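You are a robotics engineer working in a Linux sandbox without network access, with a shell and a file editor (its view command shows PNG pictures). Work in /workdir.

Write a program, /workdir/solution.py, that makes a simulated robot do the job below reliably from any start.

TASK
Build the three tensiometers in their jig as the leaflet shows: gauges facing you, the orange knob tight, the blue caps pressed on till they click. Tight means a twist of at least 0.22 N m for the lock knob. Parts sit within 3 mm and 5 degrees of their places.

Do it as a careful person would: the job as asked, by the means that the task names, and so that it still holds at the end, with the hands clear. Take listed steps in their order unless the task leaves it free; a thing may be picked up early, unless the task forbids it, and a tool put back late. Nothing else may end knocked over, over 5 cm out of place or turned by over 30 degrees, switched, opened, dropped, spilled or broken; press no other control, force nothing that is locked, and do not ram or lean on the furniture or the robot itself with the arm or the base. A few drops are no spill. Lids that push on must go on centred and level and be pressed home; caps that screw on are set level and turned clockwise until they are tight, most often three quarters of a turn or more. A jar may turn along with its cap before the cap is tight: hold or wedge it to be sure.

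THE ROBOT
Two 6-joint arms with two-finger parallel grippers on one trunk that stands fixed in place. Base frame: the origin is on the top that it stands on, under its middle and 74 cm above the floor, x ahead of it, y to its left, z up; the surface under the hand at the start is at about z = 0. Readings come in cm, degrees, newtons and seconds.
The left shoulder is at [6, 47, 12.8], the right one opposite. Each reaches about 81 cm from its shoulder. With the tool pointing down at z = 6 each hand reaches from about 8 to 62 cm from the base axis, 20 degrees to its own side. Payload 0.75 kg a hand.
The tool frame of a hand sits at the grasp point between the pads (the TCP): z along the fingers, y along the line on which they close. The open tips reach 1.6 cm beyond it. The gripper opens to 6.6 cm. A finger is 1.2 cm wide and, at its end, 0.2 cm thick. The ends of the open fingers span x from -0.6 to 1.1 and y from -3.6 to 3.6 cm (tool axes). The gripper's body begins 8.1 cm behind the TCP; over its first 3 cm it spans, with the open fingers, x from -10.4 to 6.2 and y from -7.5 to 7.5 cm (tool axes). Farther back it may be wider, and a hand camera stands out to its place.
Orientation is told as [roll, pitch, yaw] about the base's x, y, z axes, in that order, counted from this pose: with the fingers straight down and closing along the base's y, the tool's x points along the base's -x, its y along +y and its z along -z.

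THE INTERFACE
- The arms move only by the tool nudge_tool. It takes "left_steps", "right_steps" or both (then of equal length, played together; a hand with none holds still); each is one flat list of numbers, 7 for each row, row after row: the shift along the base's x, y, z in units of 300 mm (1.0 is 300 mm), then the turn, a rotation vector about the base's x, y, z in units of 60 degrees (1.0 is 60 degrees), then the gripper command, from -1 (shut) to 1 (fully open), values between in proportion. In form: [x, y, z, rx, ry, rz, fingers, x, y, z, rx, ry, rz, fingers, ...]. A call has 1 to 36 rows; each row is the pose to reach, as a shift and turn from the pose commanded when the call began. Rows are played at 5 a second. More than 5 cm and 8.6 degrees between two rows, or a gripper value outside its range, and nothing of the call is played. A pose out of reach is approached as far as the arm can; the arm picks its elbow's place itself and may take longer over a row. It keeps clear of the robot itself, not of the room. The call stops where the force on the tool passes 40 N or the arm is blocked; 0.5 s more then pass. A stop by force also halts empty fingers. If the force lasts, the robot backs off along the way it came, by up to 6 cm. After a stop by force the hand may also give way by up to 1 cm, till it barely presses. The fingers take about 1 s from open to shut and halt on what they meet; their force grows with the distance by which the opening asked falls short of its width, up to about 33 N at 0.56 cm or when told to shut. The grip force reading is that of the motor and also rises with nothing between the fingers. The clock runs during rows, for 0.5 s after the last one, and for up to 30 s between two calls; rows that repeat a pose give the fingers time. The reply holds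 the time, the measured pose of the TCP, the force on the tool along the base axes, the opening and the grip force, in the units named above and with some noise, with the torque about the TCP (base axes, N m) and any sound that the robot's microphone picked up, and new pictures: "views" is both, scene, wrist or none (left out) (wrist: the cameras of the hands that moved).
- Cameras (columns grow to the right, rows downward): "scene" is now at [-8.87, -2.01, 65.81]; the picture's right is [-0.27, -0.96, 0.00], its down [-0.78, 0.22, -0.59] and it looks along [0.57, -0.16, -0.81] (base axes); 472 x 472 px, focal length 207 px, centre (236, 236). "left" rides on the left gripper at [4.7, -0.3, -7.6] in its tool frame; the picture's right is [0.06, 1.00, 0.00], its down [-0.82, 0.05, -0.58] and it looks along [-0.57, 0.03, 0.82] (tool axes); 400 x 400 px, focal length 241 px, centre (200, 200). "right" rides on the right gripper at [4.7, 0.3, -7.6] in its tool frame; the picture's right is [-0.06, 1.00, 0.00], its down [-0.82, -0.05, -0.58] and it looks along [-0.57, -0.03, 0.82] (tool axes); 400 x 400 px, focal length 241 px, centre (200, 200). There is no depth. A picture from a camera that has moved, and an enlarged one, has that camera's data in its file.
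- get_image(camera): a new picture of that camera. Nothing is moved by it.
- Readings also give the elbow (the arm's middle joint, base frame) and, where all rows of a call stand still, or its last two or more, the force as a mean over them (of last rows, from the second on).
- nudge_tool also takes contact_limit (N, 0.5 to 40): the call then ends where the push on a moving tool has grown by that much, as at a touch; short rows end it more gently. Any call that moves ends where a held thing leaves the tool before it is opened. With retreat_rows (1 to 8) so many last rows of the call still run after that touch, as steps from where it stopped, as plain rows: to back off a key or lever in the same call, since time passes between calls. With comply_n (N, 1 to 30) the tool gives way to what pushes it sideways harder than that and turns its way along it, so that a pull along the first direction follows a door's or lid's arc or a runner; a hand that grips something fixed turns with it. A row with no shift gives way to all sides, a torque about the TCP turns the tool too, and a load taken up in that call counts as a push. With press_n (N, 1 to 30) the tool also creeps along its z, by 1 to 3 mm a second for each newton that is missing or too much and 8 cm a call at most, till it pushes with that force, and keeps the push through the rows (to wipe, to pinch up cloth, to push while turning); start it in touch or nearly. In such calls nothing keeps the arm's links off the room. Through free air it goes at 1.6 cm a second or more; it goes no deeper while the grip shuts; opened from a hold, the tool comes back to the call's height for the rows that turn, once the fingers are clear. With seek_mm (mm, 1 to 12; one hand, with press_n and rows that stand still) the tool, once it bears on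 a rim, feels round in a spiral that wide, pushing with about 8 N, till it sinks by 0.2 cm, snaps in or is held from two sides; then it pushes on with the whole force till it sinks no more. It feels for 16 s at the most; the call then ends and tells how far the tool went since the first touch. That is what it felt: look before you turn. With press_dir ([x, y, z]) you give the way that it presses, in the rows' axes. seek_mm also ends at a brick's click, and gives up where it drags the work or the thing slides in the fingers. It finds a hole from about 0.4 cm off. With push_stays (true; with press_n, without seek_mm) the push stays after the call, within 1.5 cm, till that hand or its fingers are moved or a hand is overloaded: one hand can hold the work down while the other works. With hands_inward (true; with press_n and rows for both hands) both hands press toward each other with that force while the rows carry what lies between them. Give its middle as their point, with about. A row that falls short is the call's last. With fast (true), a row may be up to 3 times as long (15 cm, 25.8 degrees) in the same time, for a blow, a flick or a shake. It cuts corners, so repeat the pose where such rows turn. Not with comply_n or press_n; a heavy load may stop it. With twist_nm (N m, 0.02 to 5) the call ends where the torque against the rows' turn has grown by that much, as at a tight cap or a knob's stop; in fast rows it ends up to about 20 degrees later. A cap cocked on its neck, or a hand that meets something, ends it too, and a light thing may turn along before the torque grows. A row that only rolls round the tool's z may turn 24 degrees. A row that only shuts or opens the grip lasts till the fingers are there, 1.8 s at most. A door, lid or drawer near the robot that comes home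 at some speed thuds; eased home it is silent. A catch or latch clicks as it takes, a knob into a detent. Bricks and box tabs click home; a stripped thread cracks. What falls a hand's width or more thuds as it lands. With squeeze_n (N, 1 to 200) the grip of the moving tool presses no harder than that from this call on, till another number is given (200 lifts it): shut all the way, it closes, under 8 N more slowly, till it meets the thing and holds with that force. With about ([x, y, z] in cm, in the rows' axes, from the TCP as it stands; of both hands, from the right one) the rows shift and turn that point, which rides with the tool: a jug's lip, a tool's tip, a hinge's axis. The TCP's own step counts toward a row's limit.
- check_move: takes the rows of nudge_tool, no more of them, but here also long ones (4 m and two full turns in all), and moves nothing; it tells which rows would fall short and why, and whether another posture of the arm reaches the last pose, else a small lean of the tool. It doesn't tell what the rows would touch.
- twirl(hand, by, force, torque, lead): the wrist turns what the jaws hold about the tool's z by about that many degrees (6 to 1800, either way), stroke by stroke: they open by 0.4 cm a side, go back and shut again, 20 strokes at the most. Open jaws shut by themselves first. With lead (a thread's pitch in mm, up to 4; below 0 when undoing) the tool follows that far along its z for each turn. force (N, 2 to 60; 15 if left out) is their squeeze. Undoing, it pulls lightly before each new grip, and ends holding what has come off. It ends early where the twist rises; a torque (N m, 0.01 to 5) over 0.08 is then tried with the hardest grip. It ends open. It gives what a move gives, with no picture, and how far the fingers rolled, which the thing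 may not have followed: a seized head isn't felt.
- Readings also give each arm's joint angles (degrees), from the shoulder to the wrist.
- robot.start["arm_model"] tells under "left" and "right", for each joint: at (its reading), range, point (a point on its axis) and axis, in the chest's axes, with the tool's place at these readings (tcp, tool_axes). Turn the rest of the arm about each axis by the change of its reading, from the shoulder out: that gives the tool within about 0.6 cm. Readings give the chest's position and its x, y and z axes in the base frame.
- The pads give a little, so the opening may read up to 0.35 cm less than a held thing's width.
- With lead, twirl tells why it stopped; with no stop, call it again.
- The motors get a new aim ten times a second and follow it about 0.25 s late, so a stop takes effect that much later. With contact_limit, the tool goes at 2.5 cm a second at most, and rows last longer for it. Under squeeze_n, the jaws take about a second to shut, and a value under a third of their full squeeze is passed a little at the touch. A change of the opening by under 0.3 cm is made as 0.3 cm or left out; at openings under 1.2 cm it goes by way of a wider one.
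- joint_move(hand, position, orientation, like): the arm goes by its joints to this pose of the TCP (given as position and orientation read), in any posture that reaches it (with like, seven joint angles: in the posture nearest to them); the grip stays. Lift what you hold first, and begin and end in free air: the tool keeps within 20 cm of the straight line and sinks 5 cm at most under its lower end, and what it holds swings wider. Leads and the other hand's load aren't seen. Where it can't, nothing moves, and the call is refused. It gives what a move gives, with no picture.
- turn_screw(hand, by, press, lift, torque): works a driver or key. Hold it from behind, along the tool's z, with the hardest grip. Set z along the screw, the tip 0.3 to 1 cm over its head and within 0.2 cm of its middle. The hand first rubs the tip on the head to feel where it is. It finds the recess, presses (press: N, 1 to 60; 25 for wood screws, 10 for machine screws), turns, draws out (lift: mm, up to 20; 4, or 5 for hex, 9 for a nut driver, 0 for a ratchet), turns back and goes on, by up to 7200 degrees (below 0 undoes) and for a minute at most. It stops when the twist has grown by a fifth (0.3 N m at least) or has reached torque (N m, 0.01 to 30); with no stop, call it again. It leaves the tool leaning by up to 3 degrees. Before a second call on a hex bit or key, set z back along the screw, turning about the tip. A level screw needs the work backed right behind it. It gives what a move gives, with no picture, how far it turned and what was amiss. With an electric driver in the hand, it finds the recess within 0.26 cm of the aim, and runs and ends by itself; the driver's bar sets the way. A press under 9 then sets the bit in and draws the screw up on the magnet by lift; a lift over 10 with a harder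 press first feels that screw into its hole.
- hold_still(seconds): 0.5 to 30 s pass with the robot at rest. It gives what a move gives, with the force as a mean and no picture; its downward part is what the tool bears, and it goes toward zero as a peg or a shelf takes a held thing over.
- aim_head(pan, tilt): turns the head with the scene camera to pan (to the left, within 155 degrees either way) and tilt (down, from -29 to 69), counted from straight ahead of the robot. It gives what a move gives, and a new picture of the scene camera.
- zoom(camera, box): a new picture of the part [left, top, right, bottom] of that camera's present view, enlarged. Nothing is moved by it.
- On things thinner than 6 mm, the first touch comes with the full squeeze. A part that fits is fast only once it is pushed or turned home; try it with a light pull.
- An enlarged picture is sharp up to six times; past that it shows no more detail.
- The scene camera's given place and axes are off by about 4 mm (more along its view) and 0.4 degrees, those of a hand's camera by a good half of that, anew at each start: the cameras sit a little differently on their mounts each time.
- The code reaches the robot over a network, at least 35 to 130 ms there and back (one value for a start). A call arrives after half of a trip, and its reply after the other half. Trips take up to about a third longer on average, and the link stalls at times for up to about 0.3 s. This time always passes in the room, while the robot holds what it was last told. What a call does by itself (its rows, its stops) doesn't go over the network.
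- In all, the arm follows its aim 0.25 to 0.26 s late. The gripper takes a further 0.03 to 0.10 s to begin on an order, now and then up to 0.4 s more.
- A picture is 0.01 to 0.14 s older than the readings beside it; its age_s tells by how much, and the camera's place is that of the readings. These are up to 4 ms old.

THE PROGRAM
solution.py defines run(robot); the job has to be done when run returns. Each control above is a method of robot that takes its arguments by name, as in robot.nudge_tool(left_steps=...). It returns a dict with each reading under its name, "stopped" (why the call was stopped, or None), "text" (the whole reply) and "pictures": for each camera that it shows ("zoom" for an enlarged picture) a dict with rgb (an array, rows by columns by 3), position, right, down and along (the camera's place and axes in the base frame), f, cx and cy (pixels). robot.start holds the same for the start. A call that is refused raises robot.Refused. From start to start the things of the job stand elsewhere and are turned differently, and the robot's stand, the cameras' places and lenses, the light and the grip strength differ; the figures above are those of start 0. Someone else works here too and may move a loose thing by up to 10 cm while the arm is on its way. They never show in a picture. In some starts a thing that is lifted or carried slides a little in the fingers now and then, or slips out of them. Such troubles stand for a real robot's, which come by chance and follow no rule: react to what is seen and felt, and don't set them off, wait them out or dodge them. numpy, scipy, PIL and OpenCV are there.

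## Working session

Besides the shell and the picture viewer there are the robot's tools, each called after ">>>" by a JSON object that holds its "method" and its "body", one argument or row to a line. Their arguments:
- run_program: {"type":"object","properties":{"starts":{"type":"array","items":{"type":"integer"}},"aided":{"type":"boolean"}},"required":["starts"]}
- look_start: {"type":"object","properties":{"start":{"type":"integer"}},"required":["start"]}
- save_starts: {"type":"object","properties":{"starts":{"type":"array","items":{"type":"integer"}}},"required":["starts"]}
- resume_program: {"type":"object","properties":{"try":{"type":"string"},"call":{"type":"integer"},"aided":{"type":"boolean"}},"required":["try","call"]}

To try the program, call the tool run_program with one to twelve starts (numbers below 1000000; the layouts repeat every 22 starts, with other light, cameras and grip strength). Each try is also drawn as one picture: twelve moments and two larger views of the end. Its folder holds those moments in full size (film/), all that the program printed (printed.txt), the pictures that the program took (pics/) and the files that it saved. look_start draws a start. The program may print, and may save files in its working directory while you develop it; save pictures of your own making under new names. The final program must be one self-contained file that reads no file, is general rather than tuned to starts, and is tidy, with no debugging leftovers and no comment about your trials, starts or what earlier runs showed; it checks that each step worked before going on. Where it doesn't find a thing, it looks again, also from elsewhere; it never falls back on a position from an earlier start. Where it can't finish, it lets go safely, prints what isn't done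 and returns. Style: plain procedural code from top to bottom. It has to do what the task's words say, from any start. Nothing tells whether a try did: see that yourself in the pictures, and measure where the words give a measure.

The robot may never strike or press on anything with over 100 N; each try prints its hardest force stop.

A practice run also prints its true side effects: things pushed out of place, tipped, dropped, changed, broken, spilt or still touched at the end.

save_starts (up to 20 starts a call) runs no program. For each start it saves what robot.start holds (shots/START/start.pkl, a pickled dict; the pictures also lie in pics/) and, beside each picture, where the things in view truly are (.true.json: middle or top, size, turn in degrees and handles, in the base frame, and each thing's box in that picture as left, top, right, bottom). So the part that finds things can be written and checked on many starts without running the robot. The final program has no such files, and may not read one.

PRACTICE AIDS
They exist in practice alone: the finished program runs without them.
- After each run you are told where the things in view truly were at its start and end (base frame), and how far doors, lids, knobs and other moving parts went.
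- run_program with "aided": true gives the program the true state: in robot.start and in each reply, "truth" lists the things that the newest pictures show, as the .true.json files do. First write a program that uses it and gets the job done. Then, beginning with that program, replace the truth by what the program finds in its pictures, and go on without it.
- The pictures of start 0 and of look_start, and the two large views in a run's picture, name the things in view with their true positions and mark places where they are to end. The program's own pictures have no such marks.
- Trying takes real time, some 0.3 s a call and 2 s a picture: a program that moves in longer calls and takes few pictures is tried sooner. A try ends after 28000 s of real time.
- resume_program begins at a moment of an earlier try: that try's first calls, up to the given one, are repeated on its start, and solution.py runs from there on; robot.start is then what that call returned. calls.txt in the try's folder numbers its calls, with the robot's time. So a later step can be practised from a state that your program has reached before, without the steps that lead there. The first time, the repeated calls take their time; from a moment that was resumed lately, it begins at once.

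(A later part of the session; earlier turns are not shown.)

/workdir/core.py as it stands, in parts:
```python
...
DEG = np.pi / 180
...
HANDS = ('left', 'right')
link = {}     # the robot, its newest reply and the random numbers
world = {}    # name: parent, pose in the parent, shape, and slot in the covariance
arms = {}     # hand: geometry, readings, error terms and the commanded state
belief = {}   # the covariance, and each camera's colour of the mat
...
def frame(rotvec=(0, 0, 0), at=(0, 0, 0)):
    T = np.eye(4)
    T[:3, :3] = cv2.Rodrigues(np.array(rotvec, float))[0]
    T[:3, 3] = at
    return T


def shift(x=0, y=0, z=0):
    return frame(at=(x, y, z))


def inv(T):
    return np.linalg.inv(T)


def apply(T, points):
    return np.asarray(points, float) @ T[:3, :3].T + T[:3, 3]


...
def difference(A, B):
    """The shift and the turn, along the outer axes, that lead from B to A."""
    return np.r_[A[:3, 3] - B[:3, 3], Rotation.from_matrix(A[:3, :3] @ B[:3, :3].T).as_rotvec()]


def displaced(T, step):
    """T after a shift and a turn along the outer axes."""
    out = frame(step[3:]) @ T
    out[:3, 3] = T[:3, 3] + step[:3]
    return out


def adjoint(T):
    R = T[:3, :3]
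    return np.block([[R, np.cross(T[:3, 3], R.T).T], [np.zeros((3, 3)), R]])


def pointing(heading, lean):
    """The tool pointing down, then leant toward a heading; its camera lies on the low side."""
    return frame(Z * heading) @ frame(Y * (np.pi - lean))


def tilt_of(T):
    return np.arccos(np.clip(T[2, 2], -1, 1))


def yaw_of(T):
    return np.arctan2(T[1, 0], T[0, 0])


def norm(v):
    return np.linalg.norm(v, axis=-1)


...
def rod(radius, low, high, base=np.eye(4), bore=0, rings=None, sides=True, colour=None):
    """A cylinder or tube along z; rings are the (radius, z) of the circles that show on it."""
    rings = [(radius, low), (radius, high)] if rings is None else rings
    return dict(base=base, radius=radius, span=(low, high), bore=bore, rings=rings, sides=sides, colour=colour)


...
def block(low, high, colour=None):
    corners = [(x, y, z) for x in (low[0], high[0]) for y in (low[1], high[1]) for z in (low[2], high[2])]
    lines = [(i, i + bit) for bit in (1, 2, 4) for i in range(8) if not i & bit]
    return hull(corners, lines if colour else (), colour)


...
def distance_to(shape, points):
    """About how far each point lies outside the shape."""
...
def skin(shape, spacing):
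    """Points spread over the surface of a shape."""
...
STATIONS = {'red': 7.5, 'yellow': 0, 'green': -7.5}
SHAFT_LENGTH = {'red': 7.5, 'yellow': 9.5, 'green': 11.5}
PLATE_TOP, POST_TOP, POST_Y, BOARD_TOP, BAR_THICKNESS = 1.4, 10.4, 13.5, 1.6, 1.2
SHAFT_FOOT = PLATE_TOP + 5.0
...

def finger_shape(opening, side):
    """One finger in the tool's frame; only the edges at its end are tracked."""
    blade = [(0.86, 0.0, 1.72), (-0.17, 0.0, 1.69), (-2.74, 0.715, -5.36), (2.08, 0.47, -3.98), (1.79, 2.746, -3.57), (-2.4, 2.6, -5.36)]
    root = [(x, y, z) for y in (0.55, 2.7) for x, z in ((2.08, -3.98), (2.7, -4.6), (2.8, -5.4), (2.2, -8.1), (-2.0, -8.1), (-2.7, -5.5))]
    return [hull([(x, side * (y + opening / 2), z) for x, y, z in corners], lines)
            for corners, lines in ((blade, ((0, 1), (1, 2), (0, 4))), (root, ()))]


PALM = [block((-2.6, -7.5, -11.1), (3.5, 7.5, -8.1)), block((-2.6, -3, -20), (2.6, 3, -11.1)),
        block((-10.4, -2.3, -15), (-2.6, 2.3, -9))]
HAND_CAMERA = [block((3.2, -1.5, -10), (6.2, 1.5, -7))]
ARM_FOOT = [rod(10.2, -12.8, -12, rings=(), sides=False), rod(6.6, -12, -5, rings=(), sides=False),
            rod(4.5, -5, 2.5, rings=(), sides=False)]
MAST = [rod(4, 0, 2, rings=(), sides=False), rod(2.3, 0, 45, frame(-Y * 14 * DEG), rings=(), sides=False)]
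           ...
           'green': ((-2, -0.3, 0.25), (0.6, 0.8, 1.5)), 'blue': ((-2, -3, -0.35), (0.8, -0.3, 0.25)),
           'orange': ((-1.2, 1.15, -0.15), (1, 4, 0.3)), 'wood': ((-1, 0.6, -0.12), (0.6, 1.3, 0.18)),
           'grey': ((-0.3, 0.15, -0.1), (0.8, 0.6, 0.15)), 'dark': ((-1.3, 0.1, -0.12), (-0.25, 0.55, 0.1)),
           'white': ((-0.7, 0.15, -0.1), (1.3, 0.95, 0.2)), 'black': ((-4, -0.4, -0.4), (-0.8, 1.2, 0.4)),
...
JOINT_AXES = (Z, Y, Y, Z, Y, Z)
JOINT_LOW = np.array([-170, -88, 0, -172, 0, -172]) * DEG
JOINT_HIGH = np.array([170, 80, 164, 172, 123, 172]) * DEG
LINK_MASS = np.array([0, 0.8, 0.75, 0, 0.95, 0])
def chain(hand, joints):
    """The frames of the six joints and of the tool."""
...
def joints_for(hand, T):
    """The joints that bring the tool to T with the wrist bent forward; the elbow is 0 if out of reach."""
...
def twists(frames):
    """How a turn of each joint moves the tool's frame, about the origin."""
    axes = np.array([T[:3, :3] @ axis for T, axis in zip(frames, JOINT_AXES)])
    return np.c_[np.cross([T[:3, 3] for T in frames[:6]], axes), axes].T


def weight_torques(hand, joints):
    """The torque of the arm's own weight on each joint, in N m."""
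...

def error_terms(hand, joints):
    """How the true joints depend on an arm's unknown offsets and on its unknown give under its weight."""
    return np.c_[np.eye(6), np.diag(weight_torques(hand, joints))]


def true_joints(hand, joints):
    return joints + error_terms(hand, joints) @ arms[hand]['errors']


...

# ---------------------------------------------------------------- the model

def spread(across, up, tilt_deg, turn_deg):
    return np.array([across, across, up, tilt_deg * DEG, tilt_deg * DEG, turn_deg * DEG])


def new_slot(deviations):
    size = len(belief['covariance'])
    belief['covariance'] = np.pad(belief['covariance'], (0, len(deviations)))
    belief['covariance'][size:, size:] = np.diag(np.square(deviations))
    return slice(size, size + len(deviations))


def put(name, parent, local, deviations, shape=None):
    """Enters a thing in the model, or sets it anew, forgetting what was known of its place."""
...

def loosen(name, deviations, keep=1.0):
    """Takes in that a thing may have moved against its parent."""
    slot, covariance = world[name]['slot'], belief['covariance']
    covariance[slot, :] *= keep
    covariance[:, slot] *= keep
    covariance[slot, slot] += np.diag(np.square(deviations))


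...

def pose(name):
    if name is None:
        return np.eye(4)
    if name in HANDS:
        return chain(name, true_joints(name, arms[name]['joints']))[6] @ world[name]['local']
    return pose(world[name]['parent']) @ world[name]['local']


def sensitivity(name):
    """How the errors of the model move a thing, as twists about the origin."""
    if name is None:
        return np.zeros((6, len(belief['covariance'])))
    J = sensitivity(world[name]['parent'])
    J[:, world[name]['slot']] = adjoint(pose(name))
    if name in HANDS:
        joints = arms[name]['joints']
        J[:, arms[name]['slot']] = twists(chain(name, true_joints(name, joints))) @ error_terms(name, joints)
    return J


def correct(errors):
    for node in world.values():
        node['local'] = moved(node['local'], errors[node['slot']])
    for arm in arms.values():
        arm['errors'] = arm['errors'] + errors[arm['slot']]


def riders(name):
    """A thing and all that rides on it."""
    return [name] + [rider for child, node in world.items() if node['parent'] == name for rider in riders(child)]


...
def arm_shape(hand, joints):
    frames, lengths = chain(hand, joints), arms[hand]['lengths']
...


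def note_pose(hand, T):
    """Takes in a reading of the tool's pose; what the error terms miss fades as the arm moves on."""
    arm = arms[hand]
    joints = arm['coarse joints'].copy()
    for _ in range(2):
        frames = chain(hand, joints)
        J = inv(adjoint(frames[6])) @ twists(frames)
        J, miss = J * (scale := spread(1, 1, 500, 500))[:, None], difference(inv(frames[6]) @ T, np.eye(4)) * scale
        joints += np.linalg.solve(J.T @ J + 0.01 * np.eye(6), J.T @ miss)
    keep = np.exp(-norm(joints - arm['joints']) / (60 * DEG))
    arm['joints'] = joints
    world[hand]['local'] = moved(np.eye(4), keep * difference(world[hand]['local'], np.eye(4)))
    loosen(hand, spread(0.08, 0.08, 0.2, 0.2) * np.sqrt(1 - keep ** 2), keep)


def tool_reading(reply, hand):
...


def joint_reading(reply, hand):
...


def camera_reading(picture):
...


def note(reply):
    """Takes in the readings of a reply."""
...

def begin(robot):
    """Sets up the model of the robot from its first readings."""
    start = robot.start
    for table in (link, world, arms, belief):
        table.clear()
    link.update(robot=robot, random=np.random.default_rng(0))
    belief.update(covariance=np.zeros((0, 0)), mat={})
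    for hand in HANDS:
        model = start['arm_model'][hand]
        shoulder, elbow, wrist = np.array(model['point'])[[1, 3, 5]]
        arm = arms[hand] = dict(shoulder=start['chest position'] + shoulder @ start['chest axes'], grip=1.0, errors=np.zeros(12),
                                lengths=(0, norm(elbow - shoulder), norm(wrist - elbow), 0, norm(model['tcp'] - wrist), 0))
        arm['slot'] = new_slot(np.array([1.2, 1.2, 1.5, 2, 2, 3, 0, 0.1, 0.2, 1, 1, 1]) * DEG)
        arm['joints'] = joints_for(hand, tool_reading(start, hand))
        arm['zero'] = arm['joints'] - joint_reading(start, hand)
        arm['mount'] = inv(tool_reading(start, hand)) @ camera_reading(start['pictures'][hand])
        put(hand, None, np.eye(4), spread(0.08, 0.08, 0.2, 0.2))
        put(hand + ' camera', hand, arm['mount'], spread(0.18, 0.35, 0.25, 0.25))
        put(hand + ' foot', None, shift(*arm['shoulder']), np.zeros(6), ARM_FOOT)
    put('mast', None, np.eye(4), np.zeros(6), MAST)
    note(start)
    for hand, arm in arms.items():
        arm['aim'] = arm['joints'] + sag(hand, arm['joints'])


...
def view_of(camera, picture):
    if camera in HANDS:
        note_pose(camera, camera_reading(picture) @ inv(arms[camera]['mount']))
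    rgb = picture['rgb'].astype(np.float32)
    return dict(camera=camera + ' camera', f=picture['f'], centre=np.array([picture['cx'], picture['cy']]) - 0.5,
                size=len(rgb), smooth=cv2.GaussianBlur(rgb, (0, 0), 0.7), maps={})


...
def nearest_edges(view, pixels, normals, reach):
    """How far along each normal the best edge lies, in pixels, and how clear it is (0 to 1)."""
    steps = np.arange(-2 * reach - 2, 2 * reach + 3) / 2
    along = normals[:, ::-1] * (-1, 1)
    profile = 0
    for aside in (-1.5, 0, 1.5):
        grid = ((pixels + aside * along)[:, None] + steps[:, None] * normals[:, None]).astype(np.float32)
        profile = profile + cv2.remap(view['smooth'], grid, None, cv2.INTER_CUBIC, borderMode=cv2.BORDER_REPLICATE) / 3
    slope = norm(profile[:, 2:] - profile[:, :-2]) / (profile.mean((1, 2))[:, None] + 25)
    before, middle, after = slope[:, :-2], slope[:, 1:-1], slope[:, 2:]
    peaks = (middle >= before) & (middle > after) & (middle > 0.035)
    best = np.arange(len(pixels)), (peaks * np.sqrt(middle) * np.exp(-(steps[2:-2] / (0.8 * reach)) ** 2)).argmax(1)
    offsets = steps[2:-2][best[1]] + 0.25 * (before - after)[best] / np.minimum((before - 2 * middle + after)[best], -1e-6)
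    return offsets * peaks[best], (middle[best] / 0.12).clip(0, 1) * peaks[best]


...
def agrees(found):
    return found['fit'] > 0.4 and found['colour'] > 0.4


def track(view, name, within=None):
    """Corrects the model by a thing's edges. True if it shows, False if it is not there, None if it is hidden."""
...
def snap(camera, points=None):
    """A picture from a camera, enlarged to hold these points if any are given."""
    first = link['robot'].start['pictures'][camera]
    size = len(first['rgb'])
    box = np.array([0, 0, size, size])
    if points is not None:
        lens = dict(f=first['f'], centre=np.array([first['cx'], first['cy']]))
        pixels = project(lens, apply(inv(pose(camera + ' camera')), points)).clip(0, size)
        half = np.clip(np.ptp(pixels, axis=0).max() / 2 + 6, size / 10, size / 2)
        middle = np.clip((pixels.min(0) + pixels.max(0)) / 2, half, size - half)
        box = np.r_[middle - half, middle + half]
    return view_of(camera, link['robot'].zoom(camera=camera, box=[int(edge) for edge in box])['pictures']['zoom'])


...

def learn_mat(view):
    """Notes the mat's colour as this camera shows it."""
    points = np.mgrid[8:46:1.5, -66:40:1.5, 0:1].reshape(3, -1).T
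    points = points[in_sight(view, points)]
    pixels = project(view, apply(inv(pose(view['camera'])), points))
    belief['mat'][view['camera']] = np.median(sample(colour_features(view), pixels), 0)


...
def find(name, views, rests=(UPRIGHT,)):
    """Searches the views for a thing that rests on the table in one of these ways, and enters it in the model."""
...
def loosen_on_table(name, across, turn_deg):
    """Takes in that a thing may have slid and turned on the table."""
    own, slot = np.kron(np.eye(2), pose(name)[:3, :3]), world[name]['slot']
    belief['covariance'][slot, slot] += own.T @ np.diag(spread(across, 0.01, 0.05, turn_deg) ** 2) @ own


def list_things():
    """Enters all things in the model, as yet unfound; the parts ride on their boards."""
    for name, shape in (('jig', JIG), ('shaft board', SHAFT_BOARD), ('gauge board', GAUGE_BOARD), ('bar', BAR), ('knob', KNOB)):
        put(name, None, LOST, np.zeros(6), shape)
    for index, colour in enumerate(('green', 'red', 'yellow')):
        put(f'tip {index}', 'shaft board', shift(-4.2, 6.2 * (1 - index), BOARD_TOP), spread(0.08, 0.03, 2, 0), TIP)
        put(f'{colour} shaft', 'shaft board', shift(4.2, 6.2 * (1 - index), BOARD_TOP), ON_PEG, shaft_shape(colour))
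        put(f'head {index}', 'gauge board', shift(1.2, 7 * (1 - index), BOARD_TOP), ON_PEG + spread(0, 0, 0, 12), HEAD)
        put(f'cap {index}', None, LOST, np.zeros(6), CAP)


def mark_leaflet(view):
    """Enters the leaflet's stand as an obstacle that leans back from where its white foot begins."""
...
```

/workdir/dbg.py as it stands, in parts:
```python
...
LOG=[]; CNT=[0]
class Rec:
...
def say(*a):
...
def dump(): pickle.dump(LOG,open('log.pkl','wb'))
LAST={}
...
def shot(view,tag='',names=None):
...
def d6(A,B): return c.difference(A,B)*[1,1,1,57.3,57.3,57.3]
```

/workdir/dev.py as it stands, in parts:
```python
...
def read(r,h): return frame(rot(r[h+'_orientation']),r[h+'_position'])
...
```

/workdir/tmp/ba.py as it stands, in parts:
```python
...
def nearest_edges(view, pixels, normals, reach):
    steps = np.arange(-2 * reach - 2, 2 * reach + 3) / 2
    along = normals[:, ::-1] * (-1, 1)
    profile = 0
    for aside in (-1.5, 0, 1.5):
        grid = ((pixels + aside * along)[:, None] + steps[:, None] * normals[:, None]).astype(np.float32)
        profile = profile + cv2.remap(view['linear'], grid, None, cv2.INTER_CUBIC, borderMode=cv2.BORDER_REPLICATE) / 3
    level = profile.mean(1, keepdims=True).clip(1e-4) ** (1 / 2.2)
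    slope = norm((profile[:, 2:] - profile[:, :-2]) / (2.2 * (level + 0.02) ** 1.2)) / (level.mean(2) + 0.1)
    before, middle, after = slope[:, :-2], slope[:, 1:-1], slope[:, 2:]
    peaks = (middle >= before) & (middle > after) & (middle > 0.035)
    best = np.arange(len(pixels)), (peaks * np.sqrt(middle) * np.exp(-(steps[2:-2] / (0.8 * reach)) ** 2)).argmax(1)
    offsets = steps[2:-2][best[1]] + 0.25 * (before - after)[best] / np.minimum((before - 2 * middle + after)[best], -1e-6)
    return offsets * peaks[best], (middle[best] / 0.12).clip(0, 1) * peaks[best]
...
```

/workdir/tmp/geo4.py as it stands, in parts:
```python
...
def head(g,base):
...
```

```bash
cd /workdir && cp -r src tmp/src_v1 && python3 - <<'E'
import re
def sub(path,old,new):
    s=open(path).read(); assert s.count(old)==1,(path,old,s.count(old)); open(path,'w').write(s.replace(old,new))
def between(path,a,b,new):
    s=open(path).read(); i=s.index(a); j=s.index(b,i) if b else len(s); open(path,'w').write(s[:i]+new+s[j:])
between('src/b_things.py','PLATE_TOP, POST_TOP','def finger_shape','''PLATE_TOP, POST_TOP, POST_Y, BOARD_TOP, BAR_THICKNESS = 1.6, 10.5, 13.5, 1.58, 1.2

JIG = [block((-4.43, -15.43, 0), (4.43, 15.43, 1.54), 'grey')]
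JIG += [rod(1.9, 1.54, 4.57, shift(y=y), 1.35, [(1.9, 1.54), (1.9, 4.57), (1.35, 4.57), (1.15, 4.37)]) for y in STATIONS.values()]
JIG += [rod(0.895, 1.54, 10.48, shift(y=y)) for y in (POST_Y, -POST_Y)]
JIG += [rod(0.29, 10.48, top - 0.15, shift(y=y), rings=[(0.2, top)]) for y, top in ((POST_Y, 12.25), (-POST_Y, 13.04))]

SHAFT_BOARD = [block((-7.46, -9.45, 0), (7.46, 9.45, 1.53), 'wood')]
SHAFT_BOARD += [rod(1.8, 1.53, 3.59, shift(-4.2, y), 1.3, [(1.8, 1.53), (1.8, 3.59), (1.3, 3.59)]) for y in (6.2, 0, -6.2)]
GAUGE_BOARD = [block((-3.96, -10.45, 0), (3.96, 10.45, 1.52), 'wood')]

BAR = [block((-2, -15, 0), (2, 15, BAR_THICKNESS), 'dark')]
BAR += [rod(radius, BAR_THICKNESS, BAR_THICKNESS, shift(y=y), rings=[(radius, BAR_THICKNESS)], sides=False)
        for y, radius in ((POST_Y, 0.365), (7.5, 1.205), (0, 1.205), (-7.5, 1.205), (-POST_Y, 0.365))]

TIP = [rod(1.1, 0.6, 4.2, rings=()), rod(1.1, 4.2, 5.0, colour='black'),
       rod(0.75, 5.0, 6.35, rings=[(0.6, 6.5), (0.75, 6.35)], colour='black')]
HEAD = [rod(1.5, 0, 4.42, colour='white'), rod(0.79, 4.42, 5.42),
        rod(1.87, 2.09, 3.45, frame(-Y * np.pi / 2, (0, 0, 2.67)), rings=[(1.87, 2.09), (1.78, 3.51)])]
KNOB = [rod(1.43, 0.75, 2.02, rings=[(1.43, 0.75), (1.43, 2.02), (0.32, 2.18)], colour='orange'), rod(0.8, 0, 0.75, rings=[(0.8, 0)])]
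CAP = [rod(1.2, 0, 1.61, rings=[(1.2, 0), (1.2, 1.61), (1.02, 1.78)], colour='blue')]


def shaft_shape(colour):
    top = SHAFT_LENGTH[colour]
    return [rod(1.1, 0, top - 0.15, rings=[(1.1, 0), (1.1, top - 0.15), (0.775, top)], colour=colour)]


''')
sub('src/b_things.py',"'grey': ((-0.3, 0.15","'grey': ((-0.6, 0.15")
sub('src/b_things.py',"'orange': ((-1.2, 1.15","'orange': ((-1.3, 1.1")
p='src/c_model.py'
sub(p,"[-170, -88, 0, -172, 0, -172]","[-75.5, -88, 0, -172, 8, -172]"); sub(p,"[170, 80, 164, 172, 123, 172]","[75.5, 80, 164, 172, 123, 172]")
between(p,'def error_terms','# ---------------------------------------------------------------- the model','''def tool_at(hand, joints):
    """Where the tool truly is when the joints read so."""
    return chain(hand, joints + arms[hand]['offsets'])[6] @ world[hand]['local']


def joints_to_read(hand, T):
    """What the joints will read when the tool truly is at T."""
    return joints_for(hand, T @ inv(world[hand]['local'])) - arms[hand]['offsets']


''')
sub(p,"return chain(name, true_joints(name, arms[name]['joints']))[6] @ world[name]['local']","return tool_at(name, arms[name]['joints'])")
sub(p,"""        joints = arms[name]['joints']
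        J[:, arms[name]['slot']] = twists(chain(name, true_joints(name, joints))) @ error_terms(name, joints)""","""        J[:, arms[name]['slot']] = twists(chain(name, arms[name]['joints'] + arms[name]['offsets']))""")
sub(p,"arm['errors'] = arm['errors'] + errors[arm['slot']]","arm['offsets'] = arm['offsets'] + errors[arm['slot']]")
sub(p,"what the error terms miss fades","what the joints' offsets don't explain fades")
sub(p,"loosen(hand, spread(0.08, 0.08, 0.2, 0.2) * np.sqrt(1 - keep ** 2), keep)","""slot = world[hand]['slot']
    belief['covariance'][slot, :] *= keep
    belief['covariance'][:, slot] *= keep
    loosen(hand, PLAY * np.sqrt(1 - keep ** 2))""")
between(p,'def loosen(','def pose(','''def loosen(name, deviations, axes=None):
    """Takes in that a thing may have moved against its parent, along its own axes or about the pose given."""
    A, slot = np.eye(6) if axes is None else adjoint(inv(pose(name)) @ axes), world[name]['slot']
    belief['covariance'][slot, slot] += A @ np.diag(np.square(deviations)) @ A.T


def attach(name, parent):
    """Hands a thing over to another parent, where it is."""
    T, carry = pose(name), np.eye(len(belief['covariance']))
    carry[world[name]['slot']] = inv(adjoint(T)) @ (sensitivity(name) - sensitivity(parent))
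    belief['covariance'] = carry @ belief['covariance'] @ carry.T
    world[name].update(parent=parent, local=inv(pose(parent)) @ T)


''')
sub(p,"def new_slot(","PLAY = spread(0.035, 0.035, 0.1, 0.1)\n\n\ndef new_slot(")
between(p,'def begin(',None,'''def begin(robot):
    """Sets up the model of the robot from its first readings."""
    start = robot.start
    for table in (link, world, arms, belief):
        table.clear()
    link.update(robot=robot, pictures=start['pictures'], random=np.random.default_rng(0))
    belief.update(covariance=np.zeros((0, 0)), mat={})
    for hand in HANDS:
        model = start['arm_model'][hand]
        shoulder, elbow, wrist = np.array(model['point'])[[1, 3, 5]]
        arm = arms[hand] = dict(shoulder=start['chest position'] + shoulder @ start['chest axes'],
                                lengths=(0, norm(elbow - shoulder), norm(wrist - elbow), 0, norm(model['tcp'] - wrist), 0),
                                slot=new_slot(np.array([1.5, 0.5, 0.5, 4, 3, 3]) * DEG),
                                offsets=np.zeros(6), trim=np.zeros(6), way=np.zeros(6), grip=1.0)
        arm['joints'] = joints_for(hand, tool_reading(start, hand))
        arm['zero'] = arm['joints'] - joint_reading(start, hand)
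        arm['aim'] = command_for(hand, arm['joints'])
        arm['mount'] = inv(tool_reading(start, hand)) @ camera_reading(start['pictures'][hand])
        put(hand, None, np.eye(4), PLAY)
        put(hand + ' camera', hand, arm['mount'], spread(0.2, 0.35, 0.2, 0.2))
        put(hand + ' foot', None, shift(*arm['shoulder']), np.zeros(6), ARM_FOOT)
    put('mast', None, np.eye(4), np.zeros(6), MAST)
    note(start)
''')
p='src/d_see.py'
sub(p,"smooth=cv2.GaussianBlur(rgb, (0, 0), 0.7), maps={})","maps={}, smooth=cv2.GaussianBlur(rgb, (0, 0), 0.7),\n                light=cv2.GaussianBlur((rgb / 255) ** 2.2, (0, 0), 0.7))")
sub(p,"cv2.remap(view['smooth'], grid","cv2.remap(view['light'], grid")
sub(p,"    slope = norm(profile[:, 2:] - profile[:, :-2]) / (profile.mean((1, 2))[:, None] + 25)\n","    level = profile.mean(1, keepdims=True).clip(1e-4) ** (1 / 2.2)\n    slope = norm((profile[:, 2:] - profile[:, :-2]) / (2.2 * (level + 0.02) ** 1.2)) / (level.mean(2) + 0.1)\n")
sub(p,"found['colour'] > 0.4","found['colour'] > 0.3")
sub(p,"first = link['robot'].start['pictures'][camera]","first = link['pictures'][camera]")
p='src/e_find.py'
between(p,"    own, slot = np.kron(np.eye(2), pose(name)","def list_things","    loosen(name, spread(across, 0.01, 0.05, turn_deg), shift(*pose(name)[:3, 3]))\n\n\n")
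E
cat > src/f_move.py <<'E'


# ---------------------------------------------------------------- moving

SOFTNESS = np.array([0.155, 0.155, 0.15, 0.52, 0.4, 0.5]) * DEG   # a joint's give for each N m
FRICTION = np.array([0.26, 0.25, 0.36, 0.14, 0.12, 0.22]) * DEG   # a joint's lag without load
DRAG = np.array([0, 0.05, 0, 0.05, 0.05, 0]) * DEG                # its further lag for each N m
PAD = np.array([0.33, 0, 0.8])                                    # the middle of the pads in the tool's frame


def command_for(hand, joints, push=0):
    """The command that holds the joints so against weight and friction, and pushes down with this force."""
    arm, frames, weight = arms[hand], chain(hand, joints), weight_torques(hand, joints)
    force = -Z * push / 100
    pushing = np.r_[force, np.cross(apply(frames[6], PAD), force)] @ twists(frames)
    return joints + arm['trim'] + SOFTNESS * (pushing - weight) + arm['way'] * (FRICTION + DRAG * np.abs(weight))


def row_to(hand, command):
    step = difference(chain(hand, command)[6], chain(hand, arms[hand]['aim'])[6])
    return [*step[:3] / 30, *step[3:] / (60 * DEG), arms[hand]['grip']]


def send(hand, commands, **options):
    """Plays joint commands as rows, with more rows where two lie far apart. False if the arm did not follow."""
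    arm, fine = arms[hand], []
    for before, after in zip([arm['aim']] + commands, commands):
        step = difference(chain(hand, after)[6], chain(hand, before)[6])
        fine += list(np.linspace(before, after, 2 + int(max(norm(step[:3]) / 4.5, norm(step[3:]) / (8 * DEG))))[1:])
    for first in range(0, len(fine), 36):
        rows = [float(number) for command in fine[first:first + 36] for number in row_to(hand, command)]
        reply = note(link['robot'].nudge_tool(**{hand + '_steps': rows}, **options))
        arm['aim'] = fine[first:first + 36][-1]
        if reply['stopped'] or 'out of reach' in reply['text']:
            arm['way'] = np.zeros(6)
            arm['aim'] = command_for(hand, arm['joints'])
            return False
    return True


def follow(hand, path, push=None, **options):
    """Leads the joints along a path of readings. Without a push the way is taken to be free, and a miss is learnt from."""
    arm = arms[hand]
    anchor, commands = arm['joints'], []
    for joints in path:
        moving = np.abs(joints - anchor) > 0.05 * DEG
        arm['way'], anchor = np.where(moving, np.sign(joints - anchor), arm['way']), np.where(moving, joints, anchor)
        commands.append(command_for(hand, anchor, push or 0))
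    followed = send(hand, commands, **options)
    if followed and push is None:
        arm['trim'] = arm['trim'] + 0.5 * (anchor - arm['joints']).clip(-DEG, DEG)
    return followed


def straight(hand, start, goal, pace):
    """The joint readings along a straight way of the tool, pace cm apart."""
    step = difference(goal, start)
    count = 1 + int(max(norm(step[:3]) / pace, norm(step[3:]) / (5 * DEG)))
    return [joints_to_read(hand, displaced(start, step * (index + 1) / count)) for index in range(count)]


def swing(hand, start, goal):
    """The joint readings along a way that is straight in the joints."""
    fine = np.linspace(start, goal, 13)
    tools = [chain(hand, joints)[6] for joints in fine]
    steps = np.array([difference(b, a) for a, b in zip(tools, tools[1:])])
    rows = max(norm(steps[:, :3]).max() / 3.2, norm(steps[:, 3:]).max() / (6.5 * DEG), np.abs(fine[1] - start).max() / (9 * DEG))
    return list(np.linspace(start, goal, 2 + int(12 * rows))[1:])


def is_playable(hand, path):
    """Whether a path keeps within the joints' range, in small steps."""
    steps = np.diff([arms[hand]['joints']] + path, axis=0)
    return (np.array(path) > JOINT_LOW - DEG).all() and (np.array(path) < JOINT_HIGH + DEG).all() and np.abs(steps).max() < 25 * DEG


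def move(hand, goal, pace=0.7, push=None, **options):
    path = straight(hand, pose(hand), goal, pace)
    return is_playable(hand, path) and follow(hand, path + path[-1:], push, **options)


def settle(hand, goal, point, tolerance):
    """Moves till a point of the tool's frame is this near to where the goal puts it, seen from above."""
    for _ in range(8):
        if not move(hand, goal):
            return False
        miss = apply(pose(hand), point) - apply(goal, point)
        if norm(miss[:2]) < tolerance and abs(miss[2]) < 0.15:
            return True
    return norm(miss) < 0.35


def set_fingers(hand, opening):
    arms[hand]['grip'] = float(np.clip(opening / 3.3 - 1, -1, 1))
    send(hand, [arms[hand]['aim']] * 2)


def load_of(hand):
    return next((name for name, node in world.items() if node['parent'] == hand and node['shape']), None)


def other(hand):
    return HANDS[1 - HANDS.index(hand)]


def obstacles(hand, but=()):
    """The shapes of all that this hand should keep off, each with the way into its frame and its reach."""
    found = [(node['shape'], inv(pose(name))) for name, node in world.items()
             if node['shape'] and name not in but and name not in riders(hand) and is_known(name)]
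    found += [(arm_shape(other(hand), arms[other(hand)]['joints']), np.eye(4))] * (other(hand) not in but)
    return [(shape, back, reach_of(shape)) for shape, back in found]


def reach_of(shape):
    """How far a shape reaches from its origin."""
    return max(norm(solid['corners']).max() if 'planes' in solid else
               norm(solid['base'][:3, 3]) + np.hypot(solid['radius'], np.abs(solid['span']).max()) for solid in shape)


def hand_points(opening):
    """Points on the outside of a hand with this opening, in the tool's frame."""
    if 'skin' not in link:
        link['skin'] = skin(finger_shape(0, 1), 0.9), skin(PALM + HAND_CAMERA, 1.5)
    finger = link['skin'][0] + Y * opening / 2
    return np.vstack([finger, finger * (1, -1, 1), link['skin'][1]])


def clearance(points, things):
    """How far the points keep from the table and the things."""
    least = points[:, 2].min()
    for shape, back, reach in things:
        own = apply(back, points)
        near = norm(own) < reach + 3
        if near.any():
            least = min(least, distance_to(shape, own[near]).min())
    return least


def strain(joints):
    """A cost that grows near the joints' limits, a stretched elbow and a straight wrist."""
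    if (joints < JOINT_LOW).any() or (joints > JOINT_HIGH).any() or joints[2] < 22 * DEG:
        return np.inf
    margins = np.minimum(joints - JOINT_LOW, JOINT_HIGH - joints)
    lacks = np.r_[55 * DEG - joints[2], 35 * DEG - joints[4], joints[4] - 112 * DEG,
                  15 * DEG - margins[[1, 3, 5]], 15 * DEG - 8 * margins[0]].clip(0)
    return ((lacks / (12 * DEG)) ** 2).sum() + 0.15 * joints[3] ** 2 + 0.05 * joints[5] ** 2


def raised(hand, T, height):
    """The tool's pose lifted to a height, drawn in and unbent as far as the arm needs for that."""
    if T[2, 3] >= height:
        return T
    T = shift(z=height - T[2, 3]) @ T
    inward = (arms[hand]['shoulder'] - chain(hand, joints_for(hand, T))[4][:3, 3]) * (1, 1, 0)
    for _ in range(20):
        if joints_to_read(hand, T)[2] < 25 * DEG:
            T = shift(*inward / norm(inward)) @ T
    return tool_at(hand, joints_to_read(hand, T).clip(JOINT_LOW, JOINT_HIGH))


def travel(hand, goal):
    """Takes the hand to a pose by the lowest way that is clear."""
    start, things, load = pose(hand), obstacles(hand), load_of(hand)
    points = hand_points(arms[hand]['opening'])
    if load:
        points = np.vstack([points, apply(world[load]['local'], skin(world[load]['shape'], 1.2))])
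    first, last = (clearance(apply(T, points), things) for T in (start, goal))
    best, best_lack = None, np.inf
    for height in (0, 12, 16, 20, 24, 28, 32, 37):
        up, over = raised(hand, start, height), raised(hand, goal, height)
        legs = (straight(hand, start, up, 2.0), swing(hand, joints_to_read(hand, up), joints_to_read(hand, over)),
                straight(hand, over, goal, 1.8))
        if is_playable(hand, sum(legs, [])):
            wanted = (min(2.0, first, 0.6), 2.3, min(2.0, last, 0.6))
            lack = max(room - min(clearance(apply(tool_at(hand, joints), points), things) for joints in leg)
                       for room, leg in zip(wanted, legs))
            if lack < best_lack - 0.1:
                best, best_lack = sum(legs, []), lack
            if lack < 0.3:
                break
    return best_lack < 1.2 and follow(hand, best + best[-1:] * 2)


def park(hand):
    """Takes the hand up and aside, out of the pictures and out of the other arm's way."""
    goal = shift(*arms[hand]['shoulder'] * (1, 1, 0)) @ shift(23, 0, 29) @ pointing(0, 10 * DEG)
    return norm(difference(goal, pose(hand))[:3]) < 5 or travel(hand, goal)
E
cat > src/g_plan.py <<'E'


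# ---------------------------------------------------------------- the parts and how to hold them

def grip_frame(heading_deg, lean_deg, height):
    """The tool's pose in a part's frame, with the pads on the part's axis at this height."""
    return shift(z=height) @ pointing(heading_deg * DEG, lean_deg * DEG) @ shift(*-PAD)


def grips(headings, leans, heights, best_lean):
    """Grips to choose from, each with a cost for being far from the best lean and from the first height."""
    return [(grip_frame(heading, lean, height), abs(lean - best_lean) / 40 + abs(height - heights[0]) / 6)
            for heading in headings for lean in leans for height in heights]


# width: between the pads; turns: in how many ways round it fits; entry: how high over its seat it first meets
# what takes it; lift: how far up it is free of its holder; push: the force that seats it.
KINDS = {
    'tip': dict(width=2.2, turns=24, entry=3.0, lift=3.0, push=7, grips=grips([0], (15, 30, 45, 57), [4.4], 45)),
    'shaft': dict(width=2.2, turns=24, entry=1.5, lift=3.0, push=10, grips=grips([0], (30, 45, 57), (4.5, 6.3), 45)),
    'bar': dict(width=4.0, turns=2, entry=7.6, lift=2.0, push=8, grips=grips([90], (-18, -9, 0, 9, 18), [1.25], 0),
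                skews=(0, -4, 4, -8, 8)),
    'knob': dict(width=2.9, turns=24, entry=1.35, lift=2.0, push=5, grips=grips([0], (-30, -15, 0, 15, 30, 45), [1.6], 15)),
    'head': dict(width=3.0, turns=1, entry=1.4, lift=3.0, push=10,
                 grips=grips((0, -15, 15, -30, 30, 180, 165, 195), (-30, -15, 0, 15, 30, 45), [3.5], 25)),
    'cap': dict(width=2.4, turns=24, entry=1.0, lift=2.0, push=25, grips=grips([0], (-30, -15, 0, 15, 30, 45), [1.35], 25)),
}


def kind_of(name):
    return next(KINDS[word] for word in name.split() if word in KINDS)


def opening_for(name):
    return kind_of(name)['width'] + 1.8


def list_seats():
    """Each part, in the leaflet's order, with the thing that takes it and its place on that thing."""
    seats = {f'tip {index}': ('jig', (0, y, PLATE_TOP)) for index, y in enumerate(STATIONS.values())}
    seats.update({f'{colour} shaft': (f'tip {index}', (0, 0, 5.0)) for index, colour in enumerate(STATIONS)})
    seats.update(bar=('jig', (0, 0, POST_TOP)), knob=('jig', (0, -POST_Y, POST_TOP + BAR_THICKNESS)))
    seats.update({f'head {index}': (f'{colour} shaft', (0, 0, SHAFT_LENGTH[colour] - 1.4)) for index, colour in enumerate(STATIONS)})
    seats.update({f'cap {index}': (f'head {index}', (0, 0, 4.42)) for index in range(3)})
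    return seats


SEATS = list_seats()


def seat_of(name):
    base, at = SEATS[name]
    return frame(Z * yaw_of(pose('jig')), apply(pose(base), at))


def pose_cost(hand, T, rise, points, things):
    """What speaks against working at this pose of the tool and coming to it from above."""
    low, high = joints_to_read(hand, T), joints_to_read(hand, shift(z=rise) @ T)
    cost = strain(low) + strain(high) / 2
    if cost > 30 or np.abs(high - low).max() > 70 * DEG:
        return np.inf
    for height in (0, rise / 2, rise):
        room = clearance(apply(T, points) + Z * height, things)
        if room < 0.1:
            return np.inf
        cost += (max(0, 1.8 - room) / 1.1) ** 2
    return cost


def hover_height(name, T):
    """How far above T the tool is clear of a part's top."""
    return max(3.0, extent(name)[:, 2].max() + 2.5 - T[2, 3])


def plan_grip(name):
    """Chooses the hand, its grip in the part's frame and its grip in the seat's frame."""
    kind, place, seat = kind_of(name), pose(name), seat_of(name)
    points, best, best_cost = hand_points(opening_for(name)), None, np.inf
    turns = [frame(Z * 2 * np.pi * index / kind['turns']) for index in range(kind['turns'])]
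    for hand in HANDS:
        things = obstacles(hand, [other(hand)])
        at_seat = obstacles(hand, [other(hand), name])
        for grip, dislike in sorted(kind['grips'], key=lambda option: option[1]):
            if dislike >= best_cost:
                break
            sets = [(pose_cost(hand, seat @ turn @ grip, kind['entry'] + 1.5, points, at_seat), turn @ grip) for turn in turns]
            set_cost, set_grip = min(sets, key=lambda option: option[0])
            if dislike + set_cost >= best_cost:
                continue
            for turn, skew in ((turn, skew) for turn in turns for skew in kind.get('skews', [0])):
                take_grip = turn @ shift(z=1 + abs(skew) / 28) @ frame(Y * skew * DEG) @ shift(z=-1) @ grip
                T = place @ take_grip
                cost = dislike + set_cost + abs(skew) / 3 + pose_cost(hand, T, hover_height(name, T), points, things)
                if cost < best_cost:
                    best, best_cost = (hand, take_grip, set_grip), cost
    return best
E
cat > src/h_job.py <<'E'


# ---------------------------------------------------------------- looking

FIXTURES = ('jig', 'shaft board', 'gauge board')


def parts():
    return [name for name in FIXTURES + tuple(SEATS) if is_known(name)]


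def extent(name, margin=0.0):
    """Points that enclose a thing, with a margin."""
    points = skin(world[name]['shape'], 3)
    return apply(pose(name), block(points.min(0) - margin, points.max(0) + margin)['corners'])


def around(point, size):
    return block(np.subtract(point, size), np.add(point, size))['corners']


def look(camera, names, points=None):
    """Takes a picture and tracks these things in it."""
    view = snap(camera, points)
    return {name: track(view, name) for name in names}


def survey():
    """Enlarged pictures of the whole mat from the head."""
    return [snap('scene', block((3, y - 21, 0), (47, y + 21, 8))['corners']) for y in (17, -17, -50)]


def take_vantage(hand, target, distance, heading_deg):
    """Brings a hand's camera to look at a point, about this far off and about from this side."""
    things, points = obstacles(hand), hand_points(arms[hand]['opening'])
    toward = target - arms[hand]['shoulder']
    options = []
    for turn, lean, farther in np.mgrid[-90:91:15, 0:46:15, 0:13:4].reshape(3, -1).T:
        R = pointing(np.arctan2(toward[1], toward[0]) + (heading_deg + turn) * DEG, lean * DEG)
        T = shift(*target - apply(R @ arms[hand]['mount'], np.array([0, -0.3, 0.95]) * (distance + farther))) @ R
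        options.append((strain(joints_to_read(hand, T)) + abs(turn) / 30 + abs(lean - 15) / 40 + farther / 4, T))
    for cost, T in sorted(options, key=lambda option: option[0])[:60]:
        if cost < 20 and clearance(apply(T, points), things) > 4:
            return travel(hand, T)
    return False


def get_bearings():
    """Parks the arms, finds every thing and learns how the arms and the cameras truly sit."""
    for hand in HANDS:
        park(hand)
    picture = note(link['robot'].aim_head(pan=-20, tilt=57))['pictures']['scene']
    put('scene camera', None, camera_reading(picture), spread(0.3, 0.55, 0.4, 0.4))
    whole = view_of('scene', picture)
    learn_mat(whole)
    list_things()
    views = survey()
    for name in FIXTURES + ('bar', 'knob', 'cap 0', 'cap 1', 'cap 2'):
        find(name, views)
    for view in views:
        for name in parts():
            track(view, name)
    mark_leaflet(whole)
    for hand in HANDS[::-1]:
        for opening in (6.6, 2.0):
            set_fingers(hand, opening)
            view = snap(hand)
            track(view, hand)
        learn_mat(view)
        for heading in (-60, 0, 60):
            if take_vantage(hand, apply(pose('jig'), (0, 0, 4)), 26, heading):
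                look(hand, parts())
        park(hand)


# ---------------------------------------------------------------- taking and setting a part

def root_of(name):
    return name if world[name]['parent'] is None else root_of(world[name]['parent'])


def holds(hand, name):
    return abs(arms[hand]['opening'] - kind_of(name)['width'] + 0.15) < 0.4


def loosen_in_hand(hand, name, slide, swivel_deg):
    """Takes in that a part may have slid along the pads and swivelled between them."""
    loosen(name, np.array([slide, 0.02, slide, 0.3 * DEG, swivel_deg * DEG, 0.3 * DEG]), pose(hand) @ shift(*PAD))


def take(hand, name, grip):
    """Looks at a part from above and from near, grips it and lifts it. False if it is not in the hand then."""
    root = root_of(name)
    names = [root] + [name] * (name != root)
    set_fingers(hand, opening_for(name))
    if not travel(hand, shift(z=hover_height(name, pose(name) @ grip)) @ pose(name) @ grip):
        return False
    if root != 'jig':
        loosen_on_table(root, 0.3, 2)
    if not look(hand, riders(root), extent(root, 2))[name]:
        return False
    if not move(hand, shift(z=1.5) @ pose(name) @ grip, 1.2) or not look(hand, names, extent(name, 2))[name]:
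        return False
    if not settle(hand, pose(name) @ grip, PAD, 0.1):
        return False
    set_fingers(hand, 0)
    if not holds(hand, name):
        set_fingers(hand, opening_for(name))
        return False
    attach(name, hand)
    loosen(name, spread(0.12, 0.08, 2.5, 2.5), pose(hand) @ shift(*PAD))
    move(hand, shift(z=kind_of(name)['lift'] + 0.5) @ pose(hand), 0.5, push=0)
    return holds(hand, name)


def tool_for(name, grip, height):
    """The tool's pose that holds a part at this height over its seat, with about this grip."""
    held, turns = world[name]['local'], kind_of(name)['turns']
    spin = yaw_of(grip @ held)
    if turns < 24:
        spin = np.round(spin * turns / (2 * np.pi)) * 2 * np.pi / turns
    return seat_of(name) @ frame(Z * spin, Z * height) @ inv(held)


def height_of(name):
    return pose(name)[2, 3] - seat_of(name)[2, 3]


def line_up(hand, name, grip):
    """Looks at a held part and at its seat, and brings it just over where it enters."""
    entry, base = kind_of(name)['entry'], SEATS[name][0]
    names = ['jig'] + [rider for rider in riders('jig')[1:] if name == 'bar' or rider == base] + [name]
    loosen_in_hand(hand, name, 0.2, 4)
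    both = np.vstack([extent(name, 1), around(apply(seat_of(name), Z * entry), 2.5)])
    seen = [look(hand, names, both)[name], look('scene', names, np.vstack([both, around(seat_of(name)[:3, 3], 5)]))[name]]
    if not any(seen) or not move(hand, tool_for(name, grip, entry + 0.9)):
        return False
    loosen_in_hand(hand, name, 0.05, 1)
    look(hand, names, None if name == 'bar' else around(apply(seat_of(name), Z * (entry + 1.2)), 2.8))
    return settle(hand, tool_for(name, grip, entry + 0.3), world[name]['local'][:3, 3], 0.06)


def lower(hand, name, grip, most):
    """Lowers a held part step by step, pushing harder where it is held up. Gives the height at which it stays."""
    push, entry = 0, kind_of(name)['entry']
    for _ in range(45):
        height = height_of(name)
        step = 0.35 if entry - height < 0.5 or name == 'bar' else 0.6
        if not move(hand, tool_for(name, grip, height - step), 0.15, push) or not holds(hand, name):
            break
        if height_of(name) < height - 0.12:
            push = max(0, push - 2) if push < 10 else push
        elif push >= most:
            break
        else:
            push = min(most, push + 2.5 + push / 3)
    height = height_of(name)
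    follow(hand, [arms[hand]['joints']] * 3, push=0)
    return height


def let_go(hand, name):
    """Opens the fingers and rises clear of a part."""
    attach(name, 'jig')
    loosen(name, spread(0.1, 0.3, 2, 2))
    set_fingers(hand, opening_for(name))
    move(hand, shift(z=min(4.0, hover_height(name, pose(hand)))) @ pose(hand), 1.0)
E
python3 - <<'E'
s=open('/workdir/src/e_find.py').read()
s=s.replace('''def learn_mat(view):''','''def is_known(name):
    return pose(name)[2, 3] > -50


def learn_mat(view):''')
open('/workdir/src/e_find.py','w').write(s)
E
cat >> dbg.py <<'E'
def truth(name):
    key={'tip':'porous','shaft':'tensiometer shaft','bar':'steady','knob':'knob','head':'gauge head','cap':'filler'}
    k=[v for w,v in key.items() if w in name.split()]
    if 'board' in name: k=[name]
    ts=[x for x in (LOG[-1]['r'].get('truth') or []) if k and k[0] in x['name']]
    if not ts: return ''
    h={'porous':3.25,'steady':.6,'knob':1.1,'gauge head':2.71,'filler':.9}.get(k[0]) or c.SHAFT_LENGTH.get(name.split()[0],3)/2
    m=c.apply(c.pose(name),(0,0,h)); t=min(ts,key=lambda x:c.norm(np.array(x['centre'])-m))
    return 'truth-est %s tilt %s/%.1f yaw %s/%.1f'%(np.array(t['centre'])-m,t.get('tilt'),c.tilt_of(c.pose(name))*57.3,t.get('yaw'),c.yaw_of(c.pose(name))*57.3)
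def trace(pics=True):
    """Logs the core's steps."""
    def wrap(n,after):
        f0=getattr(c,n)
        def f(*a,**k): r=f0(*a,**k); after(r,*a,**k); return r
        setattr(c,n,f)
    m0=c.match
    def match(view,name,T,cov): LAST[name]=f=m0(view,name,T,cov); return f
    c.match=match; VIEW=[None]
    def snapped(v,*a,**k): VIEW[0]=v
    wrap('snap',snapped)
    def looked(r,camera,names,points=None):
        say('look',camera,' | '.join('%s %s%s'%(n,{True:'+',False:'NO',None:'?'}[r[n]],' %.2f,%.2f d%.2f'%(LAST[n]['fit'],LAST[n]['colour'],c.norm(LAST[n]['step'][:3])) if LAST.get(n) else '') for n in names if r[n] is not None or len(names)<4),truth(names[-1]) if len(names)<9 else '')
        if pics: shot(VIEW[0],camera)
    wrap('look',looked)
    def went(r,hand,goal,pace=0,push=None,**k):
        L=c.load_of(hand); R=c.link['reply']
        p=c.world[L]['local'][:3,3] if L else c.PAD
        say('  move',hand[0],'' if r else 'FAILED','miss',c.apply(c.pose(hand),p)-c.apply(goal,p),'%.1fdeg'%(c.norm(d6(c.pose(hand),goal)[3:])),'push',push if push is None else float(push),'F',R[hand+'_contact_force'],'h %.2f'%c.height_of(L) if L in c.SEATS else '','gap',R[hand+'_finger_gap'])
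    wrap('move',went)
    wrap('travel',lambda r,hand,goal: say('travel',hand,r,'t',c.link['reply']['t'],'q',(c.arms[hand]['joints']*57.3).round(0),'miss',d6(c.pose(hand),goal)[:3]))
    wrap('set_fingers',lambda r,hand,o: say('fingers',hand,o,c.link['reply'][hand+'_finger_gap'],c.link['reply'][hand+'_grip_force']))
    def planned(r,name,*a,**k):
        if not r: return say('PLAN',name,'none')
        g=lambda T:'(head %.0f lean %.0f z %.1f)'%(np.arctan2(-T[1,0],-T[0,0])*57.3,np.arcsin(np.clip(-T[2,0],-1,1))*57.3,T[2,3])
        say('PLAN',name,r[0],g(c.pose(name)@r[1]),g(c.seat_of(name)@r[2]))
    wrap('plan_grip',planned)
    for n in ('take','line_up','lower','find'):
        wrap(n,lambda r,*a,n=n,**k: say(n.upper(),[x for x in a if isinstance(x,str)],r))
def checkpoint(tag):
    say('CHECKPOINT',tag,CNT[0]); pickle.dump((c.world,c.arms,c.belief,{k:v for k,v in c.link.items() if k not in('robot','reply')},CNT[0]),open('cp_%s.pkl'%tag.replace(' ','_'),'wb'))
def restore(path,robot):
    w,a,b,l,n=pickle.load(open(path,'rb'))
    for t,s in ((c.world,w),(c.arms,a),(c.belief,b),(c.link,l)): t.clear(); t.update(s)
    for name,node in c.world.items():
        k={'jig':'JIG','shaft board':'SHAFT_BOARD','gauge board':'GAUGE_BOARD','bar':'BAR','knob':'KNOB'}.get(name) or {'tip':'TIP','head':'HEAD','cap':'CAP'}.get(name.split()[0])
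        if k: node['shape']=getattr(c,k)
    c.link.update(robot=robot,reply=robot.start); CNT[0]=n
E
cat > solution.py <<'E'
import sys; sys.path.insert(0, '/workdir')
import dbg, core as c
dbg.trace()
from dbg import *
from core import *
def run(robot):
    try:
        begin(Rec(robot)); get_bearings(); checkpoint('start')
        for h in HANDS: say(h, arms[h]['offsets'] / DEG, np.sqrt(np.diag(belief['covariance'])[arms[h]['slot']]) / DEG)
        for name in list(SEATS)[:7]:
            hand, grip, set_ = plan_grip(name); kind = kind_of(name)
            park(other(hand))
            if not take(hand, name, grip): return
            look(hand, [name], extent(name, 1))
            travel(hand, tool_for(name, set_, kind['entry'] + 2.7))
            if not line_up(hand, name, set_): return
            height = lower(hand, name, set_, kind['push'])
            if height > 0.5: return
            let_go(hand, name)
            look(hand, ['jig', name], extent(name, 2)); look('scene', ['jig', name], extent(name, 5))
            say('PLACED', name, d6(pose(name), seat_of(name))); checkpoint(name)
    finally:
        dump()
E
python3 build.py && python3 -c "import core"
```

```text
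(no output)
```

>>> {"method": "run_program", "body": {
  "starts": [0],
  "aided": true
}}

```text
start 0: the program ran to its end; ended at 467 s after 306 calls; force stops 0; side effects: none; picture: runs/014_start0/film.png
truly, at the start (base frame, cm): porous tip middle [26.5, 24.9, 4.9], turned 153.0 degrees; tensiometer shaft middle [31.2, 15.6, 5.4], turned 153.0 degrees; gauge head middle [40.6, -36.9, 4.4], turned -96.0 degrees; porous tip middle [23.7, 19.4, 4.9], turned 153.0 degrees; tensiometer shaft middle [28.4, 10.0, 6.4], turned 153.0 degrees; gauge head middle [38.3, -43.1, 4.4], turned -119.0 degrees; porous tip middle [20.9, 13.8, 4.9], turned 153.0 degrees; tensiometer shaft middle [34.0, 21.1, 7.4], turned 153.0 degrees; gauge head middle [35.9, -49.9, 4.4], turned -104.0 degrees; steady bar middle [15.5, -15.7, 0.6], turned -93.0 degrees; filler cap middle [20.2, -33.6, 0.9], turned -180.0 degrees; filler cap middle [24.8, -36.2, 0.9], turned -167.0 degrees; filler cap middle [24.2, -44.7, 0.9], turned -178.0 degrees; lock knob middle [22.4, -54.6, 1.1], turned 167.0 degrees; shaft board middle [27.4, 17.5, 1.8], turned -117.0 degrees; gauge board middle [38.1, -43.2, 1.5], turned -110.0 degrees
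truly, at the end (base frame, cm): porous tip middle [30.5, -4.5, 4.9], turned 119.0 degrees; tensiometer shaft middle [30.5, -4.5, 10.4], turned 120.0 degrees; gauge head middle [40.6, -36.9, 4.4], turned -96.0 degrees; porous tip middle [30.4, -12.0, 4.9], turned 165.0 degrees; tensiometer shaft middle [30.5, -12.0, 11.4], turned 149.0 degrees; gauge head middle [38.3, -43.1, 4.4], turned -119.0 degrees; porous tip middle [30.5, -19.5, 4.9], turned 60.0 degrees; tensiometer shaft middle [30.5, -19.4, 12.4], turned -119.0 degrees; gauge head middle [35.9, -49.9, 4.4], turned -104.0 degrees; steady bar middle [30.5, -11.9, 11.1], turned -90.0 degrees; filler cap middle [20.2, -33.6, 0.9], turned -180.0 degrees; filler cap middle [24.8, -36.2, 0.9], turned -167.0 degrees; filler cap middle [24.2, -44.7, 0.9], turned -178.0 degrees; lock knob middle [22.4, -54.6, 1.1], turned 167.0 degrees; shaft board middle [27.2, 17.4, 1.8], turned -117.0 degrees; gauge board middle [38.1, -43.2, 1.5], turned -110.0 degrees
```

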